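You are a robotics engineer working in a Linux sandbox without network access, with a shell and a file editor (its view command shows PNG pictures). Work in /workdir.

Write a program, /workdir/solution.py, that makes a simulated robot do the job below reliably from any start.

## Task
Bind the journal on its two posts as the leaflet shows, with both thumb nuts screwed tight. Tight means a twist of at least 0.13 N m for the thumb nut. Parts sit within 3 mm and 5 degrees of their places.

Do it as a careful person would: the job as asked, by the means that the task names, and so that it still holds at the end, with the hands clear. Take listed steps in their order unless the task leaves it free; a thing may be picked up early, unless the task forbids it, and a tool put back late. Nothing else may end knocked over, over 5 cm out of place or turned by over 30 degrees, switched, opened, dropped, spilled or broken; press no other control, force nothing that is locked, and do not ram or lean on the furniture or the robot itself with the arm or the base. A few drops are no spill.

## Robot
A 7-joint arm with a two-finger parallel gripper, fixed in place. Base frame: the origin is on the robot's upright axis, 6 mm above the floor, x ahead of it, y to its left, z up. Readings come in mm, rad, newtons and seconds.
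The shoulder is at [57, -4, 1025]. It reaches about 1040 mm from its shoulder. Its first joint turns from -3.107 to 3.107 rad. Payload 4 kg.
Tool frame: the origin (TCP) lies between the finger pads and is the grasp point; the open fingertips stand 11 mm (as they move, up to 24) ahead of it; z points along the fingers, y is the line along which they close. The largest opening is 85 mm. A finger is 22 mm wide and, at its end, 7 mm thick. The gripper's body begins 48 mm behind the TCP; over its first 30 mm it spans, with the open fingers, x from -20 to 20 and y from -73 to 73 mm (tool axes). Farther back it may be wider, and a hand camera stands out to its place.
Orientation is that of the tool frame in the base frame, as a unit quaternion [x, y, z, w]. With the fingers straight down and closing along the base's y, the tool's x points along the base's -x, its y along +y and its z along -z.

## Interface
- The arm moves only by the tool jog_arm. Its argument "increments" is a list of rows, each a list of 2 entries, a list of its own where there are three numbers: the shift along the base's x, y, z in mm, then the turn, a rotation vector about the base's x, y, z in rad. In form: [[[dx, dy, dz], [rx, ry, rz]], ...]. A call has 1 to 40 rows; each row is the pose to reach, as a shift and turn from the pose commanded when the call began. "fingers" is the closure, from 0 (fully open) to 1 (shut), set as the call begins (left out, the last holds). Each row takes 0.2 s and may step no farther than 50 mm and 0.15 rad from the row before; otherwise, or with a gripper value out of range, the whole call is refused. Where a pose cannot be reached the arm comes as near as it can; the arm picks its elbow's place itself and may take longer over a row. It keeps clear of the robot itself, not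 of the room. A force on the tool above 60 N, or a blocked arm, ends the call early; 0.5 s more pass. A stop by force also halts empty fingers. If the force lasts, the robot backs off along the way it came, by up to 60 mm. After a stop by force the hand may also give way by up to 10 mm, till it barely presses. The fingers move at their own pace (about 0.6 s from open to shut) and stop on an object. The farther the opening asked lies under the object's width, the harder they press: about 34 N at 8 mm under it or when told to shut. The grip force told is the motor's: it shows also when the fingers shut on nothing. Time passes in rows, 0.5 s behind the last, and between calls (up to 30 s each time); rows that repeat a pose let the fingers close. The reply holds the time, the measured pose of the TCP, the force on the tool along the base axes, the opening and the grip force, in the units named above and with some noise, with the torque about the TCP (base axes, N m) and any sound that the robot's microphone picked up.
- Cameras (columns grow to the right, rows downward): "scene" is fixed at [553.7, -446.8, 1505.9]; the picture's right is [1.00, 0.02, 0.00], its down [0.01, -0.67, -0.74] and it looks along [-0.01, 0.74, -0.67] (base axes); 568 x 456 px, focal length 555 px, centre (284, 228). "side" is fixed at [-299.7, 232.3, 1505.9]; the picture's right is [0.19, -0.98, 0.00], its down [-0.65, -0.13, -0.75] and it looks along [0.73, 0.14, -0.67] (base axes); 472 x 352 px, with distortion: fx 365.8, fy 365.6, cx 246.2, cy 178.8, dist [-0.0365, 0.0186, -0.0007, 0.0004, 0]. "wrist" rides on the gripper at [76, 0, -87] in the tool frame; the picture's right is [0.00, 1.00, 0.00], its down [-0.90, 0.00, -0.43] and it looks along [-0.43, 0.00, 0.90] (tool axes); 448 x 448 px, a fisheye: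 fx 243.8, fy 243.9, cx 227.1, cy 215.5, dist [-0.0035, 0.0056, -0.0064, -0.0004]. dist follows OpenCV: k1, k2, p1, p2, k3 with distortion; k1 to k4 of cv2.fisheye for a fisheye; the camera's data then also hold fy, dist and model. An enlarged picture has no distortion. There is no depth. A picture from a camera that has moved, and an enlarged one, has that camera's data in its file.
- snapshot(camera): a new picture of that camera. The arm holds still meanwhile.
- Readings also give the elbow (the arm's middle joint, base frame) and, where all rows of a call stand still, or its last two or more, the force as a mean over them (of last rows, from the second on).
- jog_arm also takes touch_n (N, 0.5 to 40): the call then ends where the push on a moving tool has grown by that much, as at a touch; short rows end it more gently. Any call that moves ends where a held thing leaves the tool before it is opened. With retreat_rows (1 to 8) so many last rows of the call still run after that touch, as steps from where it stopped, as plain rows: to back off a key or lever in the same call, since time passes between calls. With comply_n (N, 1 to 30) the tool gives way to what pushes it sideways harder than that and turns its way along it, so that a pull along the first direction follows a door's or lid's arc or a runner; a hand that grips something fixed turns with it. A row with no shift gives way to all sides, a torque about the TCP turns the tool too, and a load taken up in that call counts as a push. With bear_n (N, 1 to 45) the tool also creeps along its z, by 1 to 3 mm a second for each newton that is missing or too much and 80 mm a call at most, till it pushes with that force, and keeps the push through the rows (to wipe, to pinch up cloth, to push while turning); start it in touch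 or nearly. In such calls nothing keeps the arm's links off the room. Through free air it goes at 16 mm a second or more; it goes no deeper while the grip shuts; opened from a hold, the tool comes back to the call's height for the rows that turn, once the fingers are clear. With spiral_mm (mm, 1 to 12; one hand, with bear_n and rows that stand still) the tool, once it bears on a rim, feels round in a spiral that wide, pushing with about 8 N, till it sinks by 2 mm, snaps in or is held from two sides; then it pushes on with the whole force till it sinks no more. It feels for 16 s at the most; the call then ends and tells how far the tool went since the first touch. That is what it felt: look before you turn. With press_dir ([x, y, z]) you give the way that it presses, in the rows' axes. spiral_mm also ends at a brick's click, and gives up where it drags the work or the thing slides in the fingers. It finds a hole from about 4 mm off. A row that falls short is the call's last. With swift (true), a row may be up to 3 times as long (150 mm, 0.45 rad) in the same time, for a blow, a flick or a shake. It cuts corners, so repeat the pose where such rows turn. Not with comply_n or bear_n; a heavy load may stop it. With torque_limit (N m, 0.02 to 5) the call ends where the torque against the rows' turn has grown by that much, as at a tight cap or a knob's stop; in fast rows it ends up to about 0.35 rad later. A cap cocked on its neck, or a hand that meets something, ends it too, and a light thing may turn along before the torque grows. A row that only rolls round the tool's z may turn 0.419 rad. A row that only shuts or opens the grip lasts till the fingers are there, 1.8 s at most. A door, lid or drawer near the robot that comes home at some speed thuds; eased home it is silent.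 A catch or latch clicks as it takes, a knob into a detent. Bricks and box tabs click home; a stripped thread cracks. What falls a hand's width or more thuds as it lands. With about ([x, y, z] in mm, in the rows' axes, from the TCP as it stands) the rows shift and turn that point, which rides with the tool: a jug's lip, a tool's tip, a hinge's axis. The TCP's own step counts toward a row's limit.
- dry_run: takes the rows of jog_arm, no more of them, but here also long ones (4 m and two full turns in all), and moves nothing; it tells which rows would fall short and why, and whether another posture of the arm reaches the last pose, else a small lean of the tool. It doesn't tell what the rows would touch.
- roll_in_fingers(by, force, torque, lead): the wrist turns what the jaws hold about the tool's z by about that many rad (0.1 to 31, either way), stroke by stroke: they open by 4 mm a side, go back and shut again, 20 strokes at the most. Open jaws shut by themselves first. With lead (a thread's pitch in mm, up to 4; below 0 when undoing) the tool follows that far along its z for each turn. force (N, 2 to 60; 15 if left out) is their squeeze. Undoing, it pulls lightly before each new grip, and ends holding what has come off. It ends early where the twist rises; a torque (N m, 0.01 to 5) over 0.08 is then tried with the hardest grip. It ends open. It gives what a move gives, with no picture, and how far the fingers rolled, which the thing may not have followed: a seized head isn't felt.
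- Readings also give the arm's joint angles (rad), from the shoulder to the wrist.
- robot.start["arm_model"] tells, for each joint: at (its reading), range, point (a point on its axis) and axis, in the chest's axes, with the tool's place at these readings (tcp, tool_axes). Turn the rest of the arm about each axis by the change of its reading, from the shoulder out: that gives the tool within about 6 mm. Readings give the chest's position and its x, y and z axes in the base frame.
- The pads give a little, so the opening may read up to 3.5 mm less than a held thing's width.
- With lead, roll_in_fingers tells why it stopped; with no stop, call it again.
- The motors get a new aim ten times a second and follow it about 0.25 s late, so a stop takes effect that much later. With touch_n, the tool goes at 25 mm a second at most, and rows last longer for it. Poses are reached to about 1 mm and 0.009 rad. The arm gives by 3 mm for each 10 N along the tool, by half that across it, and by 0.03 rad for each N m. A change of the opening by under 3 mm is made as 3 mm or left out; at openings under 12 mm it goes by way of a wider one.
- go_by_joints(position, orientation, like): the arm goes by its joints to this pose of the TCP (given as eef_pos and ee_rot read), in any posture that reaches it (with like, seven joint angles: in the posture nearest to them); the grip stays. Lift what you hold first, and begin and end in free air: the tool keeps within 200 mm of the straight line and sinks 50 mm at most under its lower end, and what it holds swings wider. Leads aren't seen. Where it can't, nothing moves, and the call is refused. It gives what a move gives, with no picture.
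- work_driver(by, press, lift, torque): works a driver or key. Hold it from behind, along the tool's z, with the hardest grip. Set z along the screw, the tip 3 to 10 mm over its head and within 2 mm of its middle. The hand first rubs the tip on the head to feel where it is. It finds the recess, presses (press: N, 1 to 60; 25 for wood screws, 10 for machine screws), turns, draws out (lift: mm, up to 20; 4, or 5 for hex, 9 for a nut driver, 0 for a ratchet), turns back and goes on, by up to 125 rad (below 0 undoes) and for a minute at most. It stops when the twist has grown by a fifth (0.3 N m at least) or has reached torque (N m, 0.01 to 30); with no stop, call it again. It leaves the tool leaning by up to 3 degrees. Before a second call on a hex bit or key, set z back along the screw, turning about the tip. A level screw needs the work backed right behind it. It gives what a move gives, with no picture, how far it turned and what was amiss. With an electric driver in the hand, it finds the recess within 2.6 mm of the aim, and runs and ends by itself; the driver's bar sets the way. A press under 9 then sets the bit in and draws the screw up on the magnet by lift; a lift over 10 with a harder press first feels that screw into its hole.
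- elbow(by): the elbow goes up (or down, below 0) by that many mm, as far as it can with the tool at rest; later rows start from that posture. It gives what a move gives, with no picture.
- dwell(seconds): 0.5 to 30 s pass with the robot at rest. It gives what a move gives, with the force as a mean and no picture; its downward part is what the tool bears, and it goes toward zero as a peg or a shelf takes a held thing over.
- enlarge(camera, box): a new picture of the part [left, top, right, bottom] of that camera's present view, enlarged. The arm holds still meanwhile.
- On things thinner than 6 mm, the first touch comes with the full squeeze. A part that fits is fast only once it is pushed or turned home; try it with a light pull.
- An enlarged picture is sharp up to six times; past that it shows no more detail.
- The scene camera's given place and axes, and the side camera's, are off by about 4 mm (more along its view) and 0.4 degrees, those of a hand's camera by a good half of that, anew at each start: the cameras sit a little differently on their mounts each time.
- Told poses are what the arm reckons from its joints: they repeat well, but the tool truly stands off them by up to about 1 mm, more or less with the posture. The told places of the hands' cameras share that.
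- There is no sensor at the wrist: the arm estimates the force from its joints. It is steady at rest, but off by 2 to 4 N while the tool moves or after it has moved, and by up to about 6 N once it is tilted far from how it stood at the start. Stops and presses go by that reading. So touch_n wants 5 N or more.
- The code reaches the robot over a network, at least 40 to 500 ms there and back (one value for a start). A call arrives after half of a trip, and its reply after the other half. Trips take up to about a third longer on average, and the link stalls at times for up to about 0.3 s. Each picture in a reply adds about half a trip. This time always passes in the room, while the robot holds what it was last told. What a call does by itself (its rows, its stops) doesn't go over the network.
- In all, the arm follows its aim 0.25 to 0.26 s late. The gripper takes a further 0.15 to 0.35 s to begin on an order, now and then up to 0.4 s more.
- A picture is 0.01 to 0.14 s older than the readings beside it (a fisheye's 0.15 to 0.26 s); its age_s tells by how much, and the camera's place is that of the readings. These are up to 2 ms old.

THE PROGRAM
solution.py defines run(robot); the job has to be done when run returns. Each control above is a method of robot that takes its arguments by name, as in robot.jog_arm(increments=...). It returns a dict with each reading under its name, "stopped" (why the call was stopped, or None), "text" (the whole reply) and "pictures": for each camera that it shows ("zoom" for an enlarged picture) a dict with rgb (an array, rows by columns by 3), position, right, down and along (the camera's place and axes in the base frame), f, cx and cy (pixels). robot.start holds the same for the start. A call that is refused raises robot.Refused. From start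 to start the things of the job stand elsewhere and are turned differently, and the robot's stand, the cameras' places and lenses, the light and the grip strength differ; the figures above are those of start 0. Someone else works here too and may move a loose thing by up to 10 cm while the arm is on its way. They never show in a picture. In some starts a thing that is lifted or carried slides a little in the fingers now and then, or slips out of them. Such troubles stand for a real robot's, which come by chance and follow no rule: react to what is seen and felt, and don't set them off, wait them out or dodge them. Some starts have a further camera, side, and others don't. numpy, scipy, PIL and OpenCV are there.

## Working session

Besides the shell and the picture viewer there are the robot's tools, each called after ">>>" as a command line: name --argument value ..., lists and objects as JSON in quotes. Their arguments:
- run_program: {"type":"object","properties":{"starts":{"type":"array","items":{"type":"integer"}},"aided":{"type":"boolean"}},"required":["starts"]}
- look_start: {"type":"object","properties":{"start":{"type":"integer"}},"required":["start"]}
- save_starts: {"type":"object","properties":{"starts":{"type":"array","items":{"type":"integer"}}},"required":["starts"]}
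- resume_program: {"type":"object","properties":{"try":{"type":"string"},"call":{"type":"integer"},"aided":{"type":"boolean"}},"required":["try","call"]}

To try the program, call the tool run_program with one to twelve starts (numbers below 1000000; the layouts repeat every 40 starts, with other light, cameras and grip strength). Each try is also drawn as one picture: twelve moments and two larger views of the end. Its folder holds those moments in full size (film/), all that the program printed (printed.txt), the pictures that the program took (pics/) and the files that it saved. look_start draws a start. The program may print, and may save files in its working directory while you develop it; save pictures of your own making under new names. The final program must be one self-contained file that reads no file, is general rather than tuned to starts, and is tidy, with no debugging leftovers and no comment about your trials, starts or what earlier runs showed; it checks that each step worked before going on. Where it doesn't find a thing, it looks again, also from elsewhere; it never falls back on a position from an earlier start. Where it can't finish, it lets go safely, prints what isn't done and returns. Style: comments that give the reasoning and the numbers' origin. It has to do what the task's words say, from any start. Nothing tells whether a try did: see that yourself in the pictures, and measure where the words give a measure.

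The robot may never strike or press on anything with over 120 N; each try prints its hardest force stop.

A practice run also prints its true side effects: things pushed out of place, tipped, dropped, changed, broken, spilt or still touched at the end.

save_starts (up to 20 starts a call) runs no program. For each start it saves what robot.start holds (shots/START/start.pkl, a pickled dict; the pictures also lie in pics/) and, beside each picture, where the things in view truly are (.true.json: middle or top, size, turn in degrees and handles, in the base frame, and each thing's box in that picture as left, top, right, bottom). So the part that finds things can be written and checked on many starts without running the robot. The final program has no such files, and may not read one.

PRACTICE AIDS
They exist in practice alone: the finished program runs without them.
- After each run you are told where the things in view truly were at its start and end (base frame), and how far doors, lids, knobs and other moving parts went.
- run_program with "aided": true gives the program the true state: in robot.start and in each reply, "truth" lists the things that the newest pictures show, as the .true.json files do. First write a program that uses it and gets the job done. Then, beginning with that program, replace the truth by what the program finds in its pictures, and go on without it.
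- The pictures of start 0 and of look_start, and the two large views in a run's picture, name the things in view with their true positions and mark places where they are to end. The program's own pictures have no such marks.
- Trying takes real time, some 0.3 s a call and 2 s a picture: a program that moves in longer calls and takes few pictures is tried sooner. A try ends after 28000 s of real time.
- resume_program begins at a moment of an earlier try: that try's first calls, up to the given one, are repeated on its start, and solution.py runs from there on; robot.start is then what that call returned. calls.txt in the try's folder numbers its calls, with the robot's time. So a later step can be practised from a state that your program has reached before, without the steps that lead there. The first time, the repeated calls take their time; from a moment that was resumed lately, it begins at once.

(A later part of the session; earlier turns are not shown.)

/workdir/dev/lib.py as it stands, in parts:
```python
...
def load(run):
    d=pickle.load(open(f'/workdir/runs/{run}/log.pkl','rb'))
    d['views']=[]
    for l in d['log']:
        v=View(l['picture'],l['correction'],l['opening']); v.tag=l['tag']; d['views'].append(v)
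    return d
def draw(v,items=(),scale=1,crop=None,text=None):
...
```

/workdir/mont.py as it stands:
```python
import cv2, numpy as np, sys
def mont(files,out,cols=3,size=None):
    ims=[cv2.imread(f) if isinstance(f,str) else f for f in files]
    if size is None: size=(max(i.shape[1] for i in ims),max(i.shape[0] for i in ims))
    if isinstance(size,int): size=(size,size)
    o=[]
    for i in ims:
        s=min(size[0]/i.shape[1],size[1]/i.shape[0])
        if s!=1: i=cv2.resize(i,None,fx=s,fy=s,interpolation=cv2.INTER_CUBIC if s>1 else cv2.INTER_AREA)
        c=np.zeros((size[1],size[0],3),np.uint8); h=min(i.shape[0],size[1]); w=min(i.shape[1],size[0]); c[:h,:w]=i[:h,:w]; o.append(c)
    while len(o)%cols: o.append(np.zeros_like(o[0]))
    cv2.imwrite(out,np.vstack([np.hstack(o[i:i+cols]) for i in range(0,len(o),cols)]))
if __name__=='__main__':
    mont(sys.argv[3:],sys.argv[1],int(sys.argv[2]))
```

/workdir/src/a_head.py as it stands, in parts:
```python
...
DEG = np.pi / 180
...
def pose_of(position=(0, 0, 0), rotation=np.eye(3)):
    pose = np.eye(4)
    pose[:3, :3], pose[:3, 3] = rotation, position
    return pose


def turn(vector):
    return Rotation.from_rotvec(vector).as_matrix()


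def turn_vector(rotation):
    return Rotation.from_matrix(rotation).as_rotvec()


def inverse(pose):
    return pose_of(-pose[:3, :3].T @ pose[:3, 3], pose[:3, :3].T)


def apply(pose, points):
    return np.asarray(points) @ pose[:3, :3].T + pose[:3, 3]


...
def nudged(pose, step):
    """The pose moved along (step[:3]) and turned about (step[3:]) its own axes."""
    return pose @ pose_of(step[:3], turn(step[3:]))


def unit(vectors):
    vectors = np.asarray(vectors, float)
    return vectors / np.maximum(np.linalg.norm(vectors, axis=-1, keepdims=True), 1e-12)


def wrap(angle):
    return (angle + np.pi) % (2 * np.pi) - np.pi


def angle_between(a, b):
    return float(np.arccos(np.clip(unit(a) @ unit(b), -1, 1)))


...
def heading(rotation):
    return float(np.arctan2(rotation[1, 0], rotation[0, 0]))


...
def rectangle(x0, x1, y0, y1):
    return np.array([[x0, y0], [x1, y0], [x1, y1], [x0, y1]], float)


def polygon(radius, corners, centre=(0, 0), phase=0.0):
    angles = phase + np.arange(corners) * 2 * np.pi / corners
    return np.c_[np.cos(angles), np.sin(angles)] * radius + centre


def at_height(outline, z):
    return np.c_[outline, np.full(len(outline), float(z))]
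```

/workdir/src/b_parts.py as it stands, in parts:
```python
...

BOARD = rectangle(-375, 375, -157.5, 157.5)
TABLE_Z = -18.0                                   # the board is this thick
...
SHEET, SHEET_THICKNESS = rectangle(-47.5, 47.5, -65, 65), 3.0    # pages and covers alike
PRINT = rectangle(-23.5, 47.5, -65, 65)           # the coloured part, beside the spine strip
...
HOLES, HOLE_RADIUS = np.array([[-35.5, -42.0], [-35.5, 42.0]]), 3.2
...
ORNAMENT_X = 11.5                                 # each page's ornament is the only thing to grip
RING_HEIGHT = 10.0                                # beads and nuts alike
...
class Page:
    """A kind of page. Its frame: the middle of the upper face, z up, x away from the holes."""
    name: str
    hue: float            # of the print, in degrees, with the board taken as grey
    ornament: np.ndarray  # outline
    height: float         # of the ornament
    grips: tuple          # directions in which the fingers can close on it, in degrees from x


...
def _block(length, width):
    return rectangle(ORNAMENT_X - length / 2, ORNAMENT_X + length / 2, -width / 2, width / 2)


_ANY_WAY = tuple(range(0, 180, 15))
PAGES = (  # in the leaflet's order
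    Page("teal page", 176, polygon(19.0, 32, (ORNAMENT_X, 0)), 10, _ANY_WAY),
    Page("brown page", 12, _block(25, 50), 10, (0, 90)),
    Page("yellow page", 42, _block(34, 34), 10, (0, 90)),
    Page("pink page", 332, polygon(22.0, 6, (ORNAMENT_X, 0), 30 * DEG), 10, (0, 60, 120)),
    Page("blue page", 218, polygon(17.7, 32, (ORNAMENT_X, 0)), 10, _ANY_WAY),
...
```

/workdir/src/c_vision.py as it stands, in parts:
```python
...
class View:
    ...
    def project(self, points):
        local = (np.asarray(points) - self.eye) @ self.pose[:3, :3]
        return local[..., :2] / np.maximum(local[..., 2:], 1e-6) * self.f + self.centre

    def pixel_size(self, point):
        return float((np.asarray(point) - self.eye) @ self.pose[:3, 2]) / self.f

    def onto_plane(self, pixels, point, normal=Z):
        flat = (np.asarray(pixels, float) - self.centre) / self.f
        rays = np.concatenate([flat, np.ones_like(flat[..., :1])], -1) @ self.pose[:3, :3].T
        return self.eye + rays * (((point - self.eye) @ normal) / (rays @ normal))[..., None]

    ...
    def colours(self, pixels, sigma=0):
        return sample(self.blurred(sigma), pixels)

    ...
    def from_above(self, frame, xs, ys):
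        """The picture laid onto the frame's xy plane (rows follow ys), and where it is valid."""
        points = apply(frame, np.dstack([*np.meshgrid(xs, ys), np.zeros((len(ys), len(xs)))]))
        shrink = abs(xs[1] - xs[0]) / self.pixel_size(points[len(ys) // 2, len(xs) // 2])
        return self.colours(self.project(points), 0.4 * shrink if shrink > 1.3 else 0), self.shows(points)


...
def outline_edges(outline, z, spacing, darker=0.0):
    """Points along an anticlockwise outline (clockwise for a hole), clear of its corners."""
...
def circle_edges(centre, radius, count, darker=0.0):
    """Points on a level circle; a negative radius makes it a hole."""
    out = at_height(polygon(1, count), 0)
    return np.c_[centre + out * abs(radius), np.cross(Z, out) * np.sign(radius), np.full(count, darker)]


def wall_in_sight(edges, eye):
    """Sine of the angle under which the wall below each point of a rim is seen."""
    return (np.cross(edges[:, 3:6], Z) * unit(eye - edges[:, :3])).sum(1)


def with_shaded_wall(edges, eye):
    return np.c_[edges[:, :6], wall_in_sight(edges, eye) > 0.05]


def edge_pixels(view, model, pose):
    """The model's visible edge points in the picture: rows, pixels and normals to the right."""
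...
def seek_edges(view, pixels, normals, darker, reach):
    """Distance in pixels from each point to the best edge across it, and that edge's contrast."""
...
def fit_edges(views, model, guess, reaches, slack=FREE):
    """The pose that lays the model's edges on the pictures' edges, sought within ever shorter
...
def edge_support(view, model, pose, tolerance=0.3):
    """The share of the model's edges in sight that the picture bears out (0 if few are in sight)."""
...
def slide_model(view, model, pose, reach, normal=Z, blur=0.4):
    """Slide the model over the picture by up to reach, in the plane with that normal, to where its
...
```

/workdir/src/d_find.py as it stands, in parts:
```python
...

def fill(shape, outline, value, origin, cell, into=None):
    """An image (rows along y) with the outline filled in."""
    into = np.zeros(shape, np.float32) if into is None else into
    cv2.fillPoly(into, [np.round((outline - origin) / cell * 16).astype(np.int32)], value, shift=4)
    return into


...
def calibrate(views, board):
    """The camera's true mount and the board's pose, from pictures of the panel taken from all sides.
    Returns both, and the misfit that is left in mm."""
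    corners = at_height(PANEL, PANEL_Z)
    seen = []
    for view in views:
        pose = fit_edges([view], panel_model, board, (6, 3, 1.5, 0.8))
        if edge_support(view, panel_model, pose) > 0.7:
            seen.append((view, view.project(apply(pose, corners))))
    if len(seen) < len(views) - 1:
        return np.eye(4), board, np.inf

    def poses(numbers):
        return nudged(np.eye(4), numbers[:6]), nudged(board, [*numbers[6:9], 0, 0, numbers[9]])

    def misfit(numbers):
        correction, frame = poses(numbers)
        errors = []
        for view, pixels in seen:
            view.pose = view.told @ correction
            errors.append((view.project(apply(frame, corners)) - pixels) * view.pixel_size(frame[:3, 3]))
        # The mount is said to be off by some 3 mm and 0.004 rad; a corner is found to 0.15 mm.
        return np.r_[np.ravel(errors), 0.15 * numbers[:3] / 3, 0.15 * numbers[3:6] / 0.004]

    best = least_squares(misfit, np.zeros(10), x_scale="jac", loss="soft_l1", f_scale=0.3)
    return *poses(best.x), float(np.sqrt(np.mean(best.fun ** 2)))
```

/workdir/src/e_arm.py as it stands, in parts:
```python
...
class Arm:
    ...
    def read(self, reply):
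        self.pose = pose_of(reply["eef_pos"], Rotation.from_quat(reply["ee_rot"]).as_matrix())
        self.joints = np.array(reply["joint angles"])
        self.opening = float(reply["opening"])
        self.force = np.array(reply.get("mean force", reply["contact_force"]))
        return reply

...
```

View /tmp/a.png

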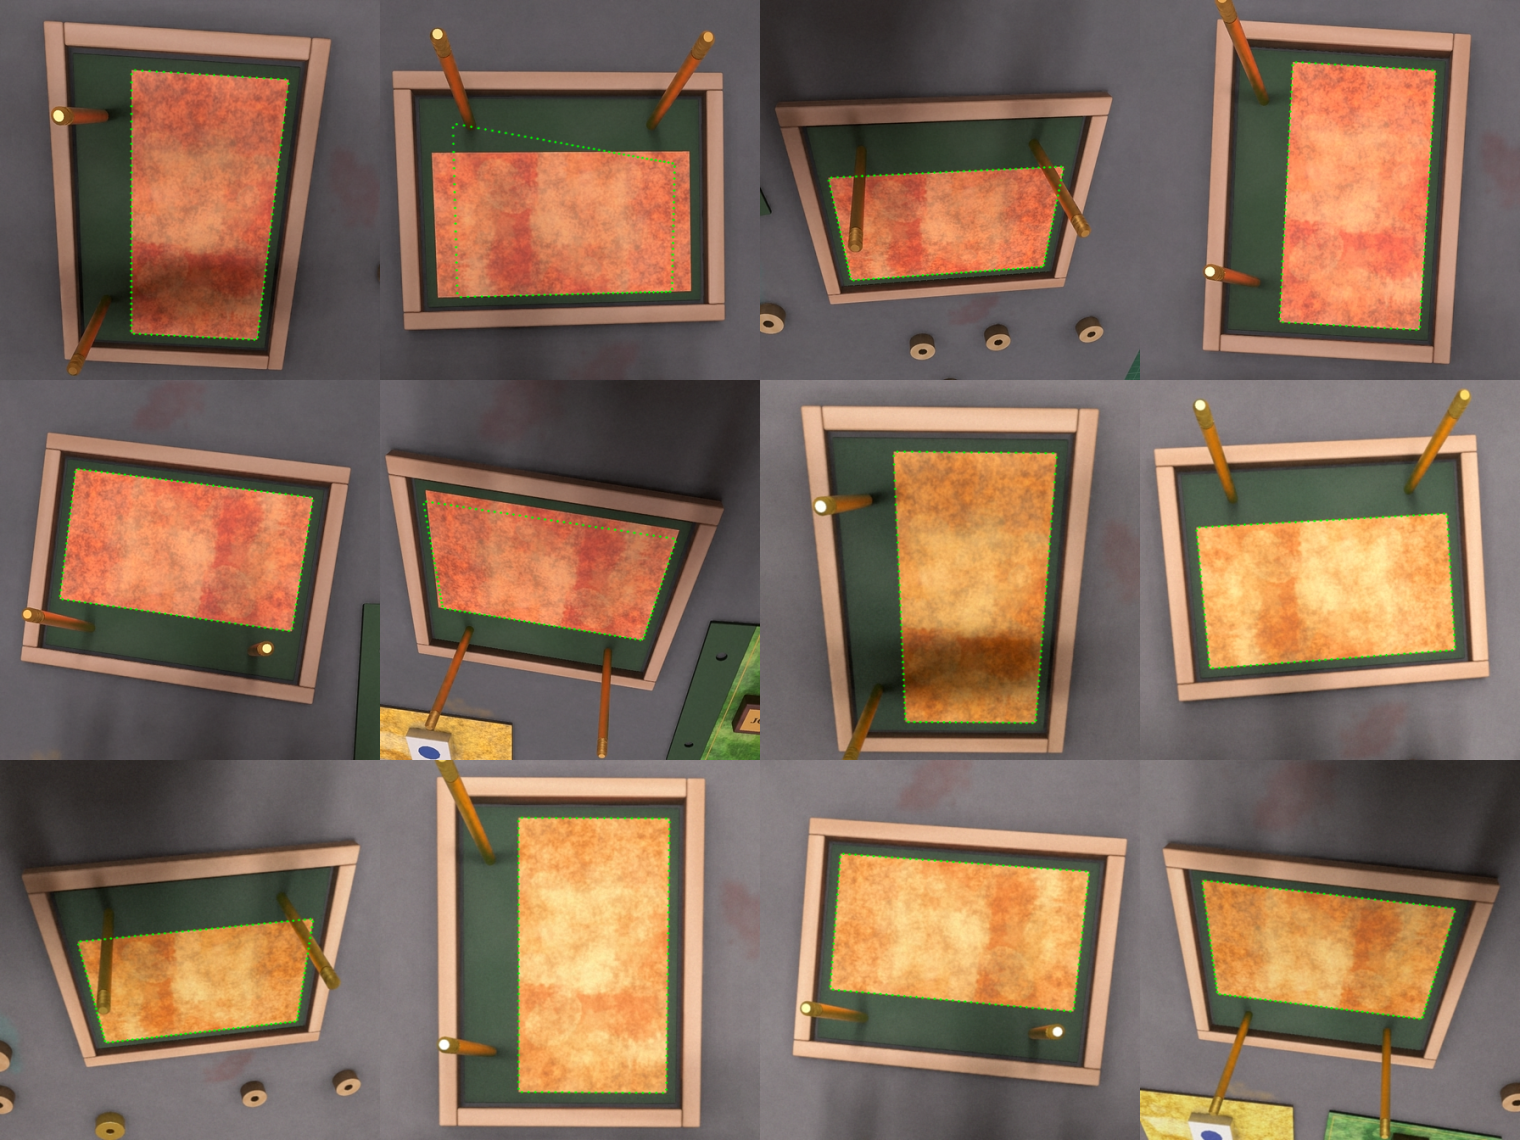

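```bash
cd /workdir && python3 - <<'EOF'
import re
s=open('src/d_find.py').read()
s=s.replace("""        pose = fit_edges([view], panel_model, board, (6, 3, 1.5, 0.8))
""","""        pose = slide_model(view, panel_model, board, 12, blur=1.0)[1]
        pose = fit_edges([view], panel_model, pose, (3, 1.5, 0.8), np.array([9, 9, 9, 0.005, 0.005, 0.03]))
""")
open('src/d_find.py','w').write(s)
EOF
cat > /tmp/t.py <<'EOF'
from dev.lib import *
for s in (0,1,3,4,9,10,11,12,13,16):
    d=load(f'011_start{s}'); B=d['B']
    vs=[v for v in d['views'] if v.tag=='calib']
    C,B,rms=calibrate(vs,B)
    E=[]
    for v in vs:
        v.pose=v.told@C
        p=fit_edges([v],panel_model,B,(2,1.5,.8)); e=inverse(B)@p
        E.append(e[:3,3])
    print(s,'%.2f'%rms,B[2,3].round(1),C[:3,3],' '.join(str(e.round(1)) for e in E))
    d['B']=B; d['correction']=C
    for l in d['log']: l['correction']=C
    del d['views']; pickle.dump(d,open(f'runs/011_start{s}/log.pkl','wb'))
EOF
python3 /tmp/t.py; cat runs/011_start13/calls.txt | cut -c1-150 | head -24
```

```text
0 0.19 752.6 [ 0.82 -0.3   3.68] [-0.1 -0.4 -0.1] [0.  0.2 0.4] [-0.1 -0.1  0.2] [ 0.1  0.1 -0.1] [-0.  -0.2 -0.3] [0.3 0.2 0.1]
1 0.15 749.1 [-0.32 -0.78  0.33] [-0.1  0.1  0.4] [0.2 0.  0.3] [ 0.   0.1 -0.2] [-0.1 -0.2 -0. ] [ 0.3  0.2 -0.3] [-0.2 -0.2 -0.1]
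3 0.16 749.8 [-0.44  1.98 -0.32] [-0.1 -0.3  0.2] [-0.1  0.2  0.2] [ 0.  -0.  -0.1] [ 0.2 -0.   0. ] [ 0.1  0.  -0.2] [0.  0.3 0. ]
4 0.12 752.6 [1.05 1.12 1.37] [-0.2  0.2  0.6] [ 0.1  0.1 -0.1] [ 0.2 -0.  -0.1] [-0.1  0.1 -0.3] [-0.  -0.2  0.2] [-0.1 -0.1 -0.1]
9 0.10 752.9 [-0.45 -1.14 -0.6 ] [-0.  -0.1  0.2] [-0.1  0.2  0.2] [ 0.2 -0.2 -0.3] [0.1 0.  0. ] [-0.1  0.1 -0. ] [ 0.1 -0.   0.1]
10 0.19 760.9 [ 1.75 -0.11  1.47] [-0.3 -0.1  0.5] [ 0.1  0.2 -0.1] [-0.   0.1 -0.1] [ 0.  -0.1  0.4] [ 0.5  0.3 -1. ] [-0.  -0.2  0.1]
11 0.22 749.8 [ 0.17  0.21 -3.96] [-0.3 -0.2 -0.2] [0.3 0.1 0.5] [-0.1  0.   0.4] [-0.1  0.4  0.2] [ 0.1 -0.1 -0.5] [-0.1 -0.2 -0.5]
12 0.13 748.8 [ 4.09 -2.01  4.1 ] [ 0.  -0.1 -0.1] [0.3 0.  0.5] [-0.1 -0.  -0. ] [-0.2  0.2  0.1] [ 0.1 -0.1 -0.1] [-0.1  0.  -0.1]
13 0.42 751.8 [-0.62  0.47  2.19] [0.  0.  0.4] [0.  0.4 0.4] [ 0.3 -0.2  0.3] [-1.3  0.1 -0.4] [-0.  -0.1 -0.3] [ 0.1 -0.1 -0.3]
16 0.13 753.8 [-0.71  2.21 -3.71] [-0.  -0.1  0.2] [-0.1  0.  -0.1] [-0.1  0.1  0.4] [ 0.  0. -0.] [-0.1  0.3  0. ] [-0.1 -0.1 -0.5]
1 5.4 s jog_arm
2 8.0 s jog_arm
3 10.3 s go_by_joints
4 10.4 s enlarge
5 18.3 s enlarge
6 20.6 s jog_arm
7 20.7 s enlarge
8 24.1 s jog_arm
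9 24.1 s enlarge
10 26.4 s jog_arm
11 26.4 s enlarge
12 30.1 s jog_arm
13 30.1 s enlarge
14 33.5 s jog_arm
15 33.6 s enlarge
16 35.8 s jog_arm
17 35.9 s enlarge
18 39.5 s jog_arm
19 39.5 s enlarge
20 39.7 s enlarge
21 39.8 s enlarge
22 39.9 s enlarge
23 40.0 s enlarge
24 40.1 s enlarge
```

```bash
cd /workdir && cat > /tmp/t.py <<'EOF'
from dev.lib import *
xs=np.arange(-500,500,1.25); ys=np.arange(290,-240,-1.25)
ims=[]
for s in (0,1,3,4,9,10,11,12,13,16):
    d=load(f'011_start{s}'); B=d['B']
    vs=[v for v in d['views'] if v.tag=='tile']
    out=np.zeros((len(ys),len(xs),3),np.float32); best=np.full(out.shape[:2],0.)
    for v in vs:
        im,ok=v.from_above(B,xs,ys); m=ok&(v.f>best); out[m]=im[m]; best[m]=v.f
    im=out[...,::-1].astype(np.uint8).copy(); cv2.putText(im,str(s),(5,20),0,.7,(255,255,255),2); ims.append(im)
    # board edges
    res=[]
    for a,b in zip(BOARD,np.roll(BOARD,-1,0)):
        rows=outline_edges(np.array([a,b]),0,10); rows=rows[:len(rows)//2]
        P=[]
        for v in vs:
            r,px,n=edge_pixels(v,lambda e:rows,B)
            if len(r)<3: continue
            dd,c=seek_edges(v,px,n,r[:,6],10/v.pixel_size(B[:3,3]))
            P.append(apply(inverse(B),v.onto_plane(px+dd[:,None]*n,B[:3,3]))[c>0.08])
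        P=np.concatenate(P); k=1 if a[1]==b[1] else 0
        res.append('%.1f/%.1f'%(np.median(P[P[:,1-k]<0,k]),np.median(P[P[:,1-k]>0,k])))
    print(s,res,[int(v.f) for v in vs])
mont.mont(ims[:6],'/tmp/a.png',2); mont.mont(ims[6:],'/tmp/b.png',2)
EOF
python3 /tmp/t.py 2>&1 | grep -v -i warn
```

```text
0 ['-159.9/-159.6', '378.9/379.0', '160.6/160.2', '-381.1/-381.8'] [565, 243, 690, 413, 694, 424, 569, 246]
1 ['-159.8/-159.6', '379.7/374.9', '160.2/160.0', '-381.5/-381.6'] [577, 246, 694, 417, 689, 414, 565, 245]
3 ['-159.4/-159.5', '379.5/377.5', '160.2/160.1', '-380.0/-380.2'] [568, 245, 695, 415, 692, 419, 573, 246]
4 ['-159.2/-159.1', '379.4/376.0', '161.2/160.8', '-381.4/-381.5'] [568, 246, 689, 417, 690, 419, 568, 247]
9 ['-159.2/-159.0', '379.1/379.1', '160.8/160.8', '-380.8/-381.3'] [572, 245, 693, 418, 692, 421, 571, 245]
10 ['-160.5/-160.5', '379.2/379.3', '159.9/159.7', '-381.4/-381.3'] [573, 246, 696, 420, 694, 419, 571, 245]
11 ['-159.4/-159.3', '373.8/378.3', '160.5/160.1', '-381.7/-381.9'] [591, 246, 701, 431, 701, 422, 572, 245]
12 ['-160.1/-160.3', '373.5/379.8', '159.9/159.8', '-380.6/-380.6'] [574, 245, 693, 422, 692, 419, 571, 245]
13 ['-159.0/-158.5', '377.0/377.8', '161.3/161.1', '-382.6/-383.1'] [573, 245, 692, 417, 689, 414, 565, 245]
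16 ['-159.3/-159.5', '380.2/378.7', '160.4/160.4', '-379.5/-379.4'] [576, 246, 696, 427, 704, 424, 587, 245]
```

View /tmp/a.png

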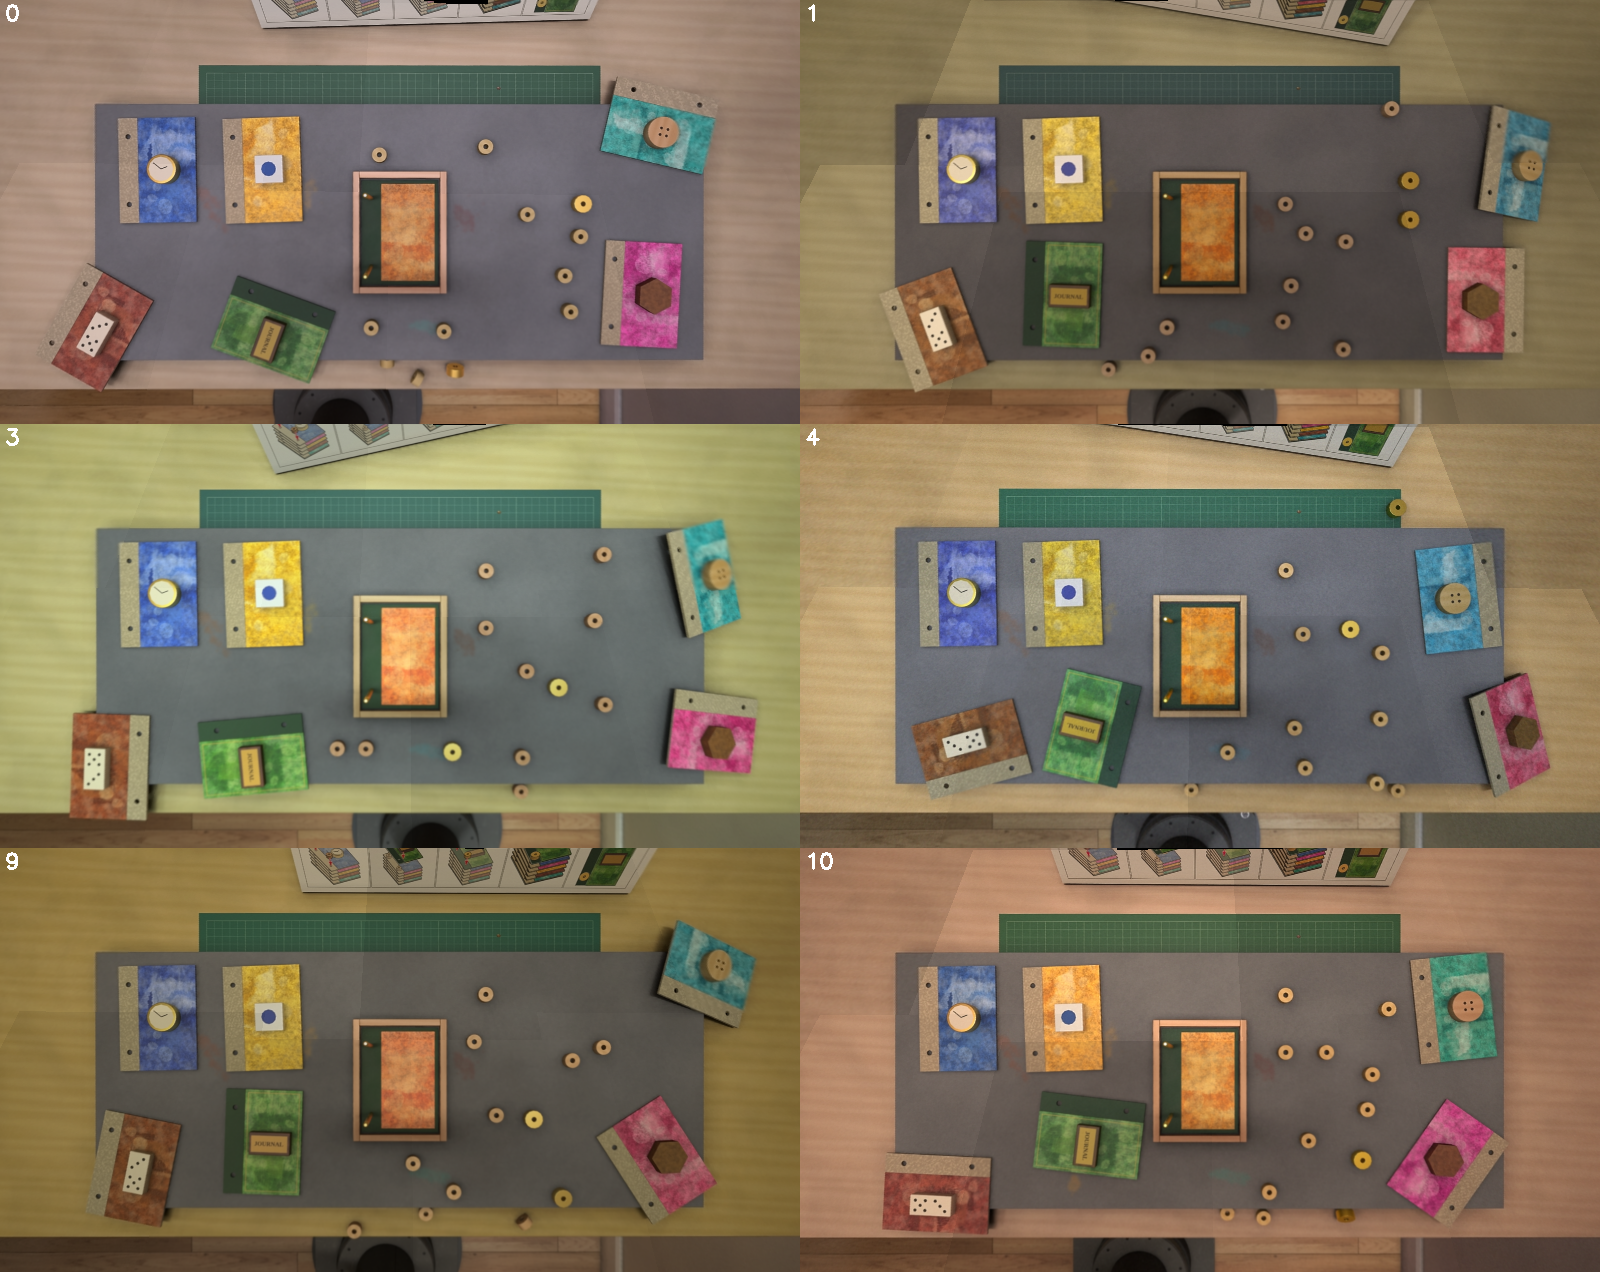

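View /tmp/b.png

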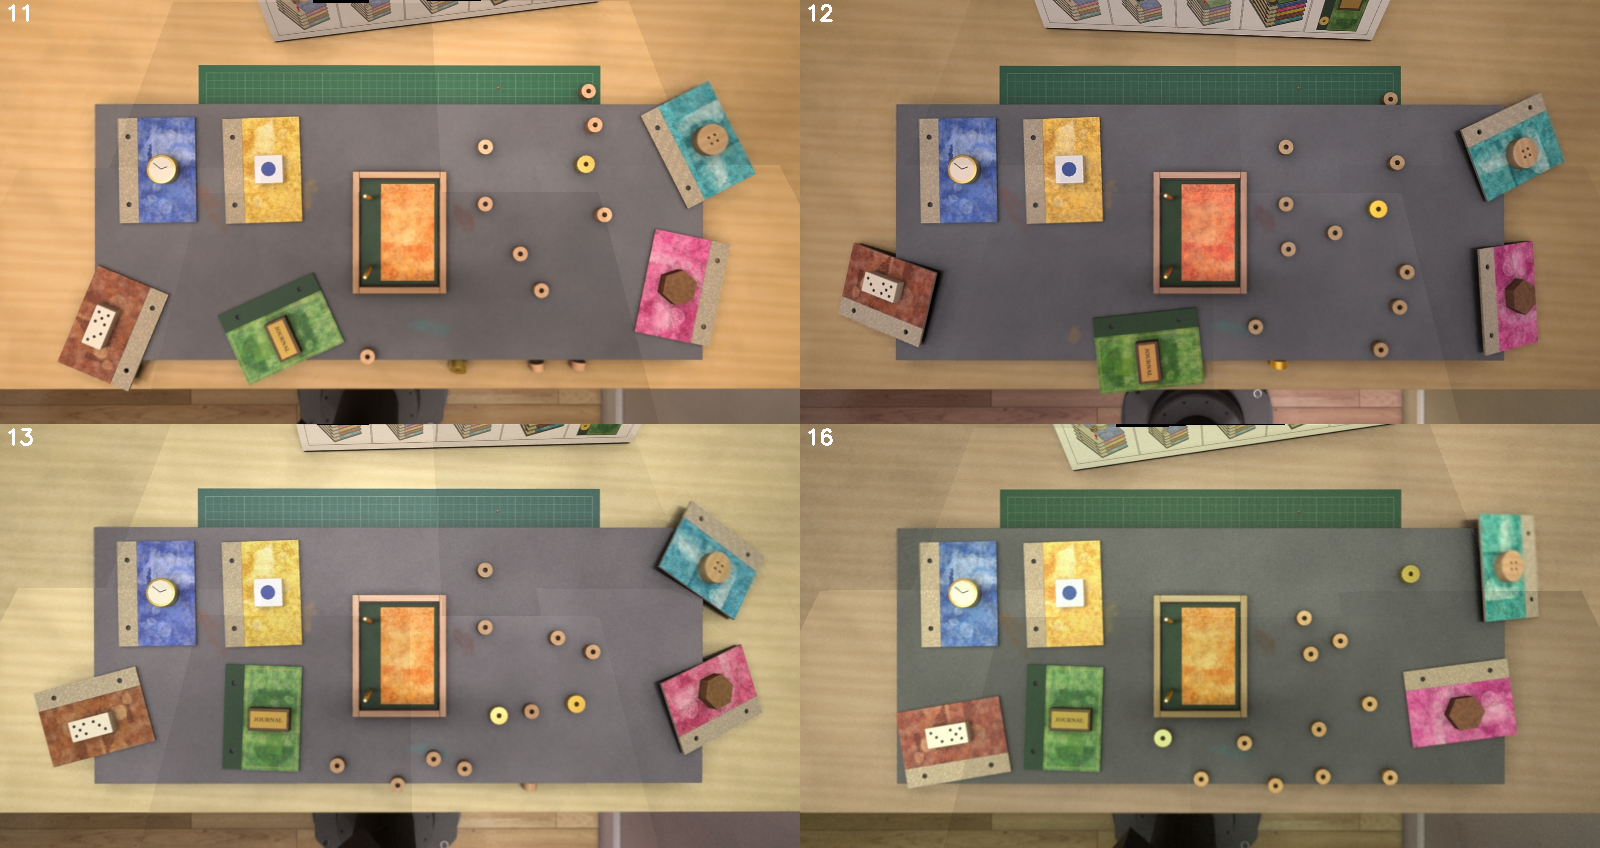

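```bash
cd /workdir && python3 - <<'EOF'
s=open('src/d_find.py').read()
s=s.replace('''def fill(shape''','''def page_model(page):
    sheet = np.r_[outline_edges(SHEET, 0, 4), *(circle_edges([*hole, 0], -HOLE_RADIUS, 14) for hole in HOLES)]
    seam = outline_edges(PRINT, 0, 5)
    seam = seam[seam[:, 0] == PRINT[0, 0]]
    top = outline_edges(page.ornament, page.height, 3)
    return lambda eye: np.r_[with_shaded_wall(sheet, eye), seam, with_shaded_wall(top, eye)]


def ring_model(ring):
    def model(eye):
        flip = np.diag([1.0, 1, 1] if eye[2] > 0 else [1.0, -1, -1])  # a ring's two faces are alike
        eye, top = flip @ eye, Z * RING_HEIGHT / 2
        rim, foot = circle_edges(top, ring.radius, 40), circle_edges(-top, ring.radius, 40)
        facing = wall_in_sight(rim, eye) > 0
        parts = [foot[facing]]
        if unit(eye - top)[2] > 0.12:
            parts += [rim, circle_edges(top, -ring.bore, 14)]
        else:
            parts += [rim[facing]]
        count = int(7 * np.linalg.norm(unit(eye)[:2]))                # the wall's two outlines
        for side in (-1, 1):
            out = unit(turn(Z * side * np.arccos(min(1, ring.radius / np.hypot(*eye[:2])))) @ (eye * [1, 1, 0]))
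            parts += [[[*(out * ring.radius + top * (2 * (i + 0.5) / count - 1)), *Z, 0]] for i in range(count)]
        rows = np.concatenate(parts)
        return np.c_[rows[:, :3] @ flip, rows[:, 3:6] @ flip, rows[:, 6]]
    return model


def fill(shape''')
open('src/d_find.py','w').write(s)
EOF
cat >> dev/lib.py <<'EOF'
import colorsys
def truth_pages(d):
    return {next(p for p in PAGES if p.name.split()[0]==t['name'].split()[0]):t for t in d['truth'] if 'bead' not in t['name']}
EOF
cat > /tmp/t.py <<'EOF'
from dev.lib import *
ims=[]; stats={p:[] for p in PAGES}
for s in (0,1,3,4,9,10,11,12,13,16):
    d=load(f'011_start{s}'); B=d['B']
    vs=[v for v in d['views'] if v.tag=='page']
    tv=[v for v in d['views'] if v.tag=='tile'][4]
    for v,(p,t) in zip(vs,truth_pages(d).items()):
        if t['tilt']>2: continue
        g=pose_of([*t['centre'][:2],B[2,3]+3],turn(Z*t['yaw']*DEG)); m=page_model(p)
        f=fit_edges([v],m,g,(3,1.5,1))
        def col(o,z):
            c=o.mean(0); pts=np.concatenate([c+(o-c)*k for k in (.2,.4,.6,.8)]); return np.median(v.colours(v.project(apply(f,at_height(pts,z))),2),0)
        pr=np.median(v.colours(v.project(apply(f,at_height(np.array([(x,y) for x in range(-18,44,5) for y in (-58,-50,-42,42,50,58)]),0))),2),0)
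        stats[p].append(np.r_[pr,col(rectangle(-45,-26,-35,35),0),col(p.ornament,p.height),f[2,3]-g[2,3],angle_between(f[:3,2],Z)/DEG,edge_support(v,m,f)])
        if s in (0,10): ims.append(draw(v,[(m,f)]))
for p,a in stats.items():
    a=np.array(a); print(p.name,len(a),np.median(a[:,:9],0).round(),'dz',a[:,9].round(1),'tilt',a[:,10].max().round(1),'sup',a[:,11].min().round(2))
    print('    hue',[round(colorsys.rgb_to_hsv(*c[:3])[0]*360) for c in a],'sat',[round(colorsys.rgb_to_hsv(*c[:3])[1]*100) for c in a])
mont.mont(ims,'/tmp/a.png',4,400)
EOF
python3 /tmp/t.py
```

```text
teal page 4 [ 78. 146. 154. 165. 142. 119. 182. 143.  98.] dz [ 0.9 -0.7 -0.7 -1. ] tilt 0.4 sup 0.81
    hue [177, 197, 154, 179] sat [51, 55, 47, 42]
brown page 9 [142.  85.  55. 164. 145. 117. 210. 205. 174.] dz [-1.3  2.5 -1.9 -0.8 -0.5 -0.2 -0.5  0.  -1.3] tilt 0.5 sup 0.43
    hue [7, 25, 21, 25, 23, 8, 17, 22, 15] sat [51, 59, 62, 55, 63, 58, 56, 56, 50]
yellow page 10 [222. 176.  75. 181. 160. 134. 222. 219. 222.] dz [0.5 0.8 0.8 0.5 0.5 0.5 0.5 0.3 1.1 0.5] tilt 0.2 sup 0.85
    hue [35, 44, 47, 49, 44, 32, 41, 37, 46, 45] sat [65, 66, 74, 65, 70, 70, 62, 62, 57, 56]
pink page 6 [185.  85. 127. 151. 131. 107. 109.  73.  50.] dz [-1.6 -1.2 -1.  -0.6 -1.8  0.2] tilt 0.3 sup 0.83
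    hue [327, 357, 352, 336, 341, 336] sat [57, 50, 51, 60, 52, 48]
blue page 10 [ 91. 110. 170. 170. 148. 128. 225. 203. 188.] dz [-0.   0.2  0.5  0.4 -0.2 -0.1 -0.  -0.3  1.2 -0.7] tilt 0.7 sup 0.64
    hue [224, 239, 221, 231, 227, 221, 228, 226, 230, 215] sat [50, 33, 54, 50, 37, 39, 38, 44, 38, 38]
front cover 10 [ 98. 137.  76.  56.  71.  56. 177. 144.  75.] dz [-7.5 -0.5 -2.2 -1.5 -0.6 -0.6  0.9 -0.5 -1.3 -1. ] tilt 3.5 sup 0.66
    hue [102, 92, 101, 118, 88, 92, 92, 91, 96, 100] sat [37, 43, 50, 38, 46, 41, 40, 49, 39, 42]
```

View /tmp/a.png

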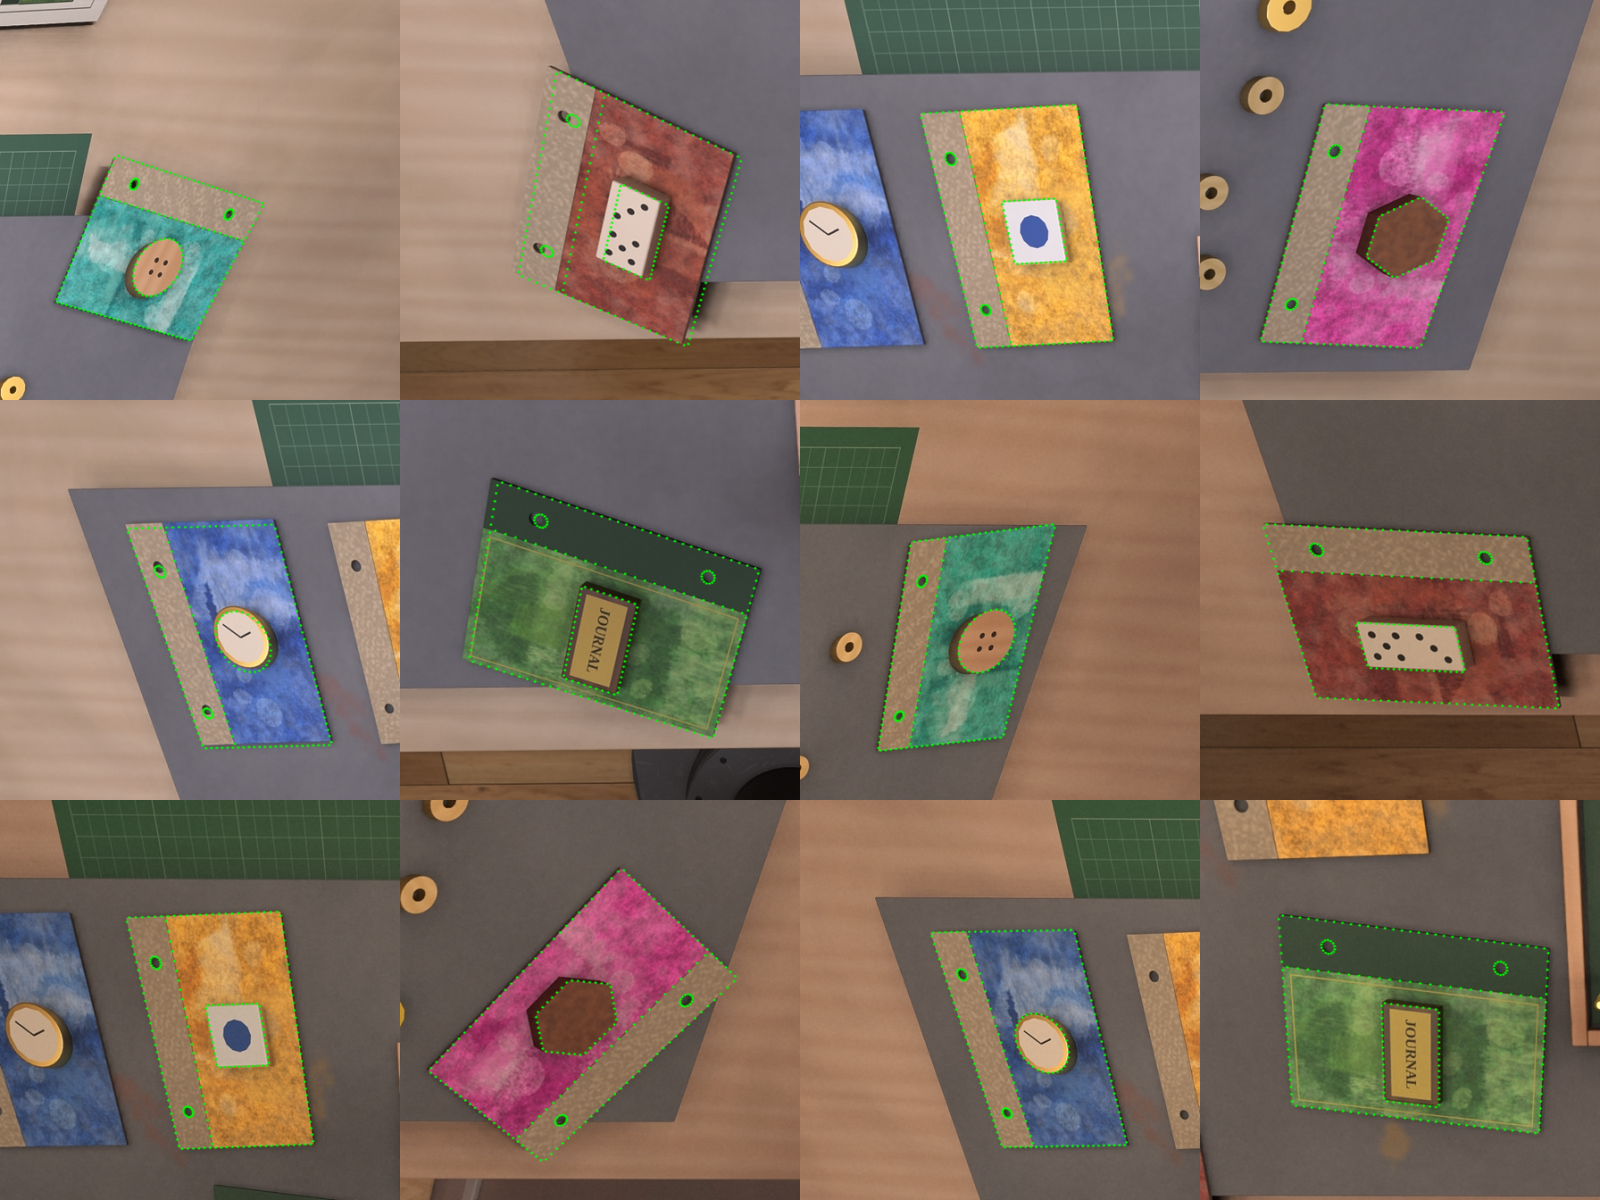

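```bash
cd /workdir && python3 - <<'EOF'
s=open('src/b_parts.py').read()
s=s.replace("BOARD = rectangle(-375, 375, -157.5, 157.5)","BOARD = rectangle(-381, 379, -159.7, 160.3)")
s=s.replace("""    hue: float            # of the print, in degrees, with the board taken as grey
""","""    colours: tuple        # typical RGB of the print, the spine strip and the ornament
""")
a=s.index("PAGES = ("); b=s.index("BEAD = ")
s=s[:a]+'''_CARD = (170, 147, 122)
PAGES = (  # in the leaflet's order
    Page("teal page", ((78, 146, 148), _CARD, (182, 143, 98)), polygon(19.0, 32, (ORNAMENT_X, 0)), 10, _ANY_WAY),
    Page("brown page", ((142, 80, 57), _CARD, (195, 188, 165)), _block(25, 50), 10, (0, 90)),
    Page("yellow page", ((222, 176, 75), _CARD, (180, 185, 210)), _block(34, 34), 10, (0, 90)),
    Page("pink page", ((190, 85, 122), _CARD, (109, 73, 50)), polygon(22.0, 6, (ORNAMENT_X, 0), 30 * DEG), 10, (0, 60, 120)),
    Page("blue page", ((91, 110, 170), _CARD, (225, 203, 175)), polygon(17.7, 32, (ORNAMENT_X, 0)), 10, _ANY_WAY),
    Page("front cover", ((98, 137, 76), (56, 71, 56), (150, 120, 65)), _block(50, 28), 9, (0, 90)),
)
'''+s[b:]
open('src/b_parts.py','w').write(s)
EOF
cat >> src/d_find.py <<'EOF'


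def top_view(views, frame, xs, ys):
    """One picture from above out of several, the sharpest on top."""
    image = np.zeros((len(ys), len(xs), 3), np.float32)
    for view in sorted(views, key=lambda view: view.f):
        part, valid = view.from_above(frame, xs, ys)
        image[valid] = part[valid]
    return image


def hue_distance(colours, colour):
    hues = cv2.cvtColor(np.float32(np.r_[np.reshape(colours, (-1, 3)), [colour]])[None], cv2.COLOR_RGB2HSV)[0, :, 0]
    return np.abs(wrap((hues[:-1] - hues[-1]) * DEG)).reshape(np.shape(colours)[:-1])


def page_candidates(image, xs, ys, page, count=3):
    """Places and turns (x, y, yaw) where the picture from above has the page's pattern of colours."""
    cell = xs[1] - xs[0]
    half = int(80 / cell)
    image = cv2.copyMakeBorder(image, *[half] * 4, cv2.BORDER_REPLICATE)
    shape, origin = (2 * half + 1,) * 2, np.full(2, -half * cell)
    best, best_yaw = np.zeros((2, len(ys), len(xs)))
    for yaw in np.arange(0, 360, 10) * DEG:
        spin = turn(Z * yaw)[:2, :2].T
        template = np.zeros((*shape, 3), np.float32)
        for outline, colour in ((SHEET, page.colours[1]), (PRINT, page.colours[0]), (page.ornament, page.colours[2])):
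            fill(None, outline @ spin, colour, origin, cell, template)
        inner = fill(shape, 0.88 * SHEET @ spin, 1, origin, cell)  # a tilted page looks smaller
        score = np.nan_to_num(cv2.matchTemplate(image, template, cv2.TM_CCOEFF_NORMED, mask=inner), posinf=0)
        printed = inner * (template == page.colours[0]).all(2)
        mean = cv2.filter2D(image, -1, printed / printed.sum())[half:-half, half:-half]
        score *= np.exp(-(hue_distance(mean, page.colours[0]) / (60 * DEG)) ** 2)
        best_yaw[score > best] = yaw
        best = np.maximum(best, score)
    found = []
    for _ in range(count):
        row, column = np.unravel_index(best.argmax(), best.shape)
        found.append((xs[column], ys[row], best_yaw[row, column], best[row, column]))
        cv2.circle(best, (int(column), int(row)), int(40 / cell), 0, -1)
    return found
EOF
cat > /tmp/t.py <<'EOF'
from dev.lib import *
xs=np.arange(-500,500,4.); ys=np.arange(-230,260,4.)
for s in (0,1,3,4,9,10,11,12,13,16):
    d=load(f'011_start{s}'); B=d['B']
    vs=[v for v in d['views'] if v.tag in('calib','jig0')]
    C,B,rms=calibrate(vs,B)
    d['B']=B; d['correction']=C
    for l in d['log']: l['correction']=C
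    for v in d['views']: v.pose=v.told@C
    pickle.dump({k:v for k,v in d.items() if k!='views'},open(f'runs/011_start{s}/log.pkl','wb'))
    t0=time.time()
    im=top_view([v for v in d['views'] if v.tag=='tile'],nudged(B,[0,0,5,0,0,0]),xs,ys)
    out=[]
    for p,t in truth_pages(d).items():
        c=page_candidates(im,xs,ys,p); tp=apply(inverse(B),t['centre'])
        out.append('%2.0f %3.0f %.2f/%.2f'%(np.hypot(c[0][0]-tp[0],c[0][1]-tp[1]),wrap(c[0][2]+heading(B)-t['yaw']*DEG)/DEG,c[0][3],c[1][3]))
    print('%2d'%s,'%.2f'%rms,turn_vector(C[:3,:3])*1000,' | '.join(out),'%.1fs'%(time.time()-t0))
EOF
python3 /tmp/t.py
```

```text
 0 0.17 [ 3.35 -3.36  5.3 ]  4   3 0.67/0.37 |  9  -1 0.81/0.46 | 19 178 0.73/0.37 |  4   3 0.81/0.47 |  5  -1 0.69/0.38 |  4  -0 0.70/0.42 9.0s
 1 0.15 [-0.23  1.4   4.34]  3   1 0.47/0.25 |  6  10 0.73/0.53 |  2  -1 0.66/0.40 |  1   1 0.68/0.31 |  4  -0 0.62/0.20 |  7   3 0.67/0.48 8.3s
 3 0.15 [ 2.13 -0.93  2.32] 734 -16 0.43/0.42 |  8   2 0.83/0.44 | 23 178 0.77/0.42 |  2  -2 0.72/0.42 |  4  -1 0.69/0.34 |  6   5 0.66/0.55 8.7s
 4 0.13 [-6.5  -0.04  2.03]  1   3 0.56/0.41 |  9  -6 0.81/0.40 | 23 178 0.74/0.40 | 19 -179 0.70/0.42 |  4  -1 0.67/0.48 |  2   3 0.68/0.44 8.4s
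 9 0.11 [-1.09  3.36  1.16] 22 177 0.45/0.29 |  7   1 0.75/0.39 | 22 178 0.70/0.44 |  2  -3 0.72/0.29 |  4  -1 0.66/0.33 |  6   2 0.64/0.42 8.4s
10 0.18 [ 1.55  3.14 -2.1 ]  1   4 0.49/0.36 |  5   2 0.87/0.44 | 23 178 0.66/0.38 |  3  -5 0.77/0.45 |  4  -1 0.69/0.31 |  3  -4 0.65/0.38 8.4s
11 0.21 [-3.76  0.65 -3.52]  2   3 0.65/0.31 |  6   3 0.83/0.44 | 22 178 0.69/0.41 |  1   2 0.76/0.36 |  5  -1 0.68/0.27 |  5  -4 0.68/0.35 8.3s
12 0.13 [ 0.28 -0.51 -0.21]  4   6 0.52/0.38 |  6 -16 0.65/0.44 |  2  -3 0.68/0.39 | 22 175 0.67/0.40 |  4  -2 0.69/0.36 |  3   3 0.67/0.49 8.5s
13 0.40 [-1.54  3.95  1.43]  3 -11 0.56/0.34 |  7  -5 0.80/0.42 | 22 178 0.67/0.39 |  2  -0 0.69/0.46 |  4  -1 0.65/0.29 |  5   2 0.68/0.40 8.3s
16 0.13 [ 1.41  0.58 -4.46] 687 175 0.39/0.28 |  6   1 0.84/0.41 |  1  -2 0.66/0.38 |  3  -7 0.80/0.37 |  3  -1 0.64/0.27 |  7   2 0.68/0.58 8.3s
```

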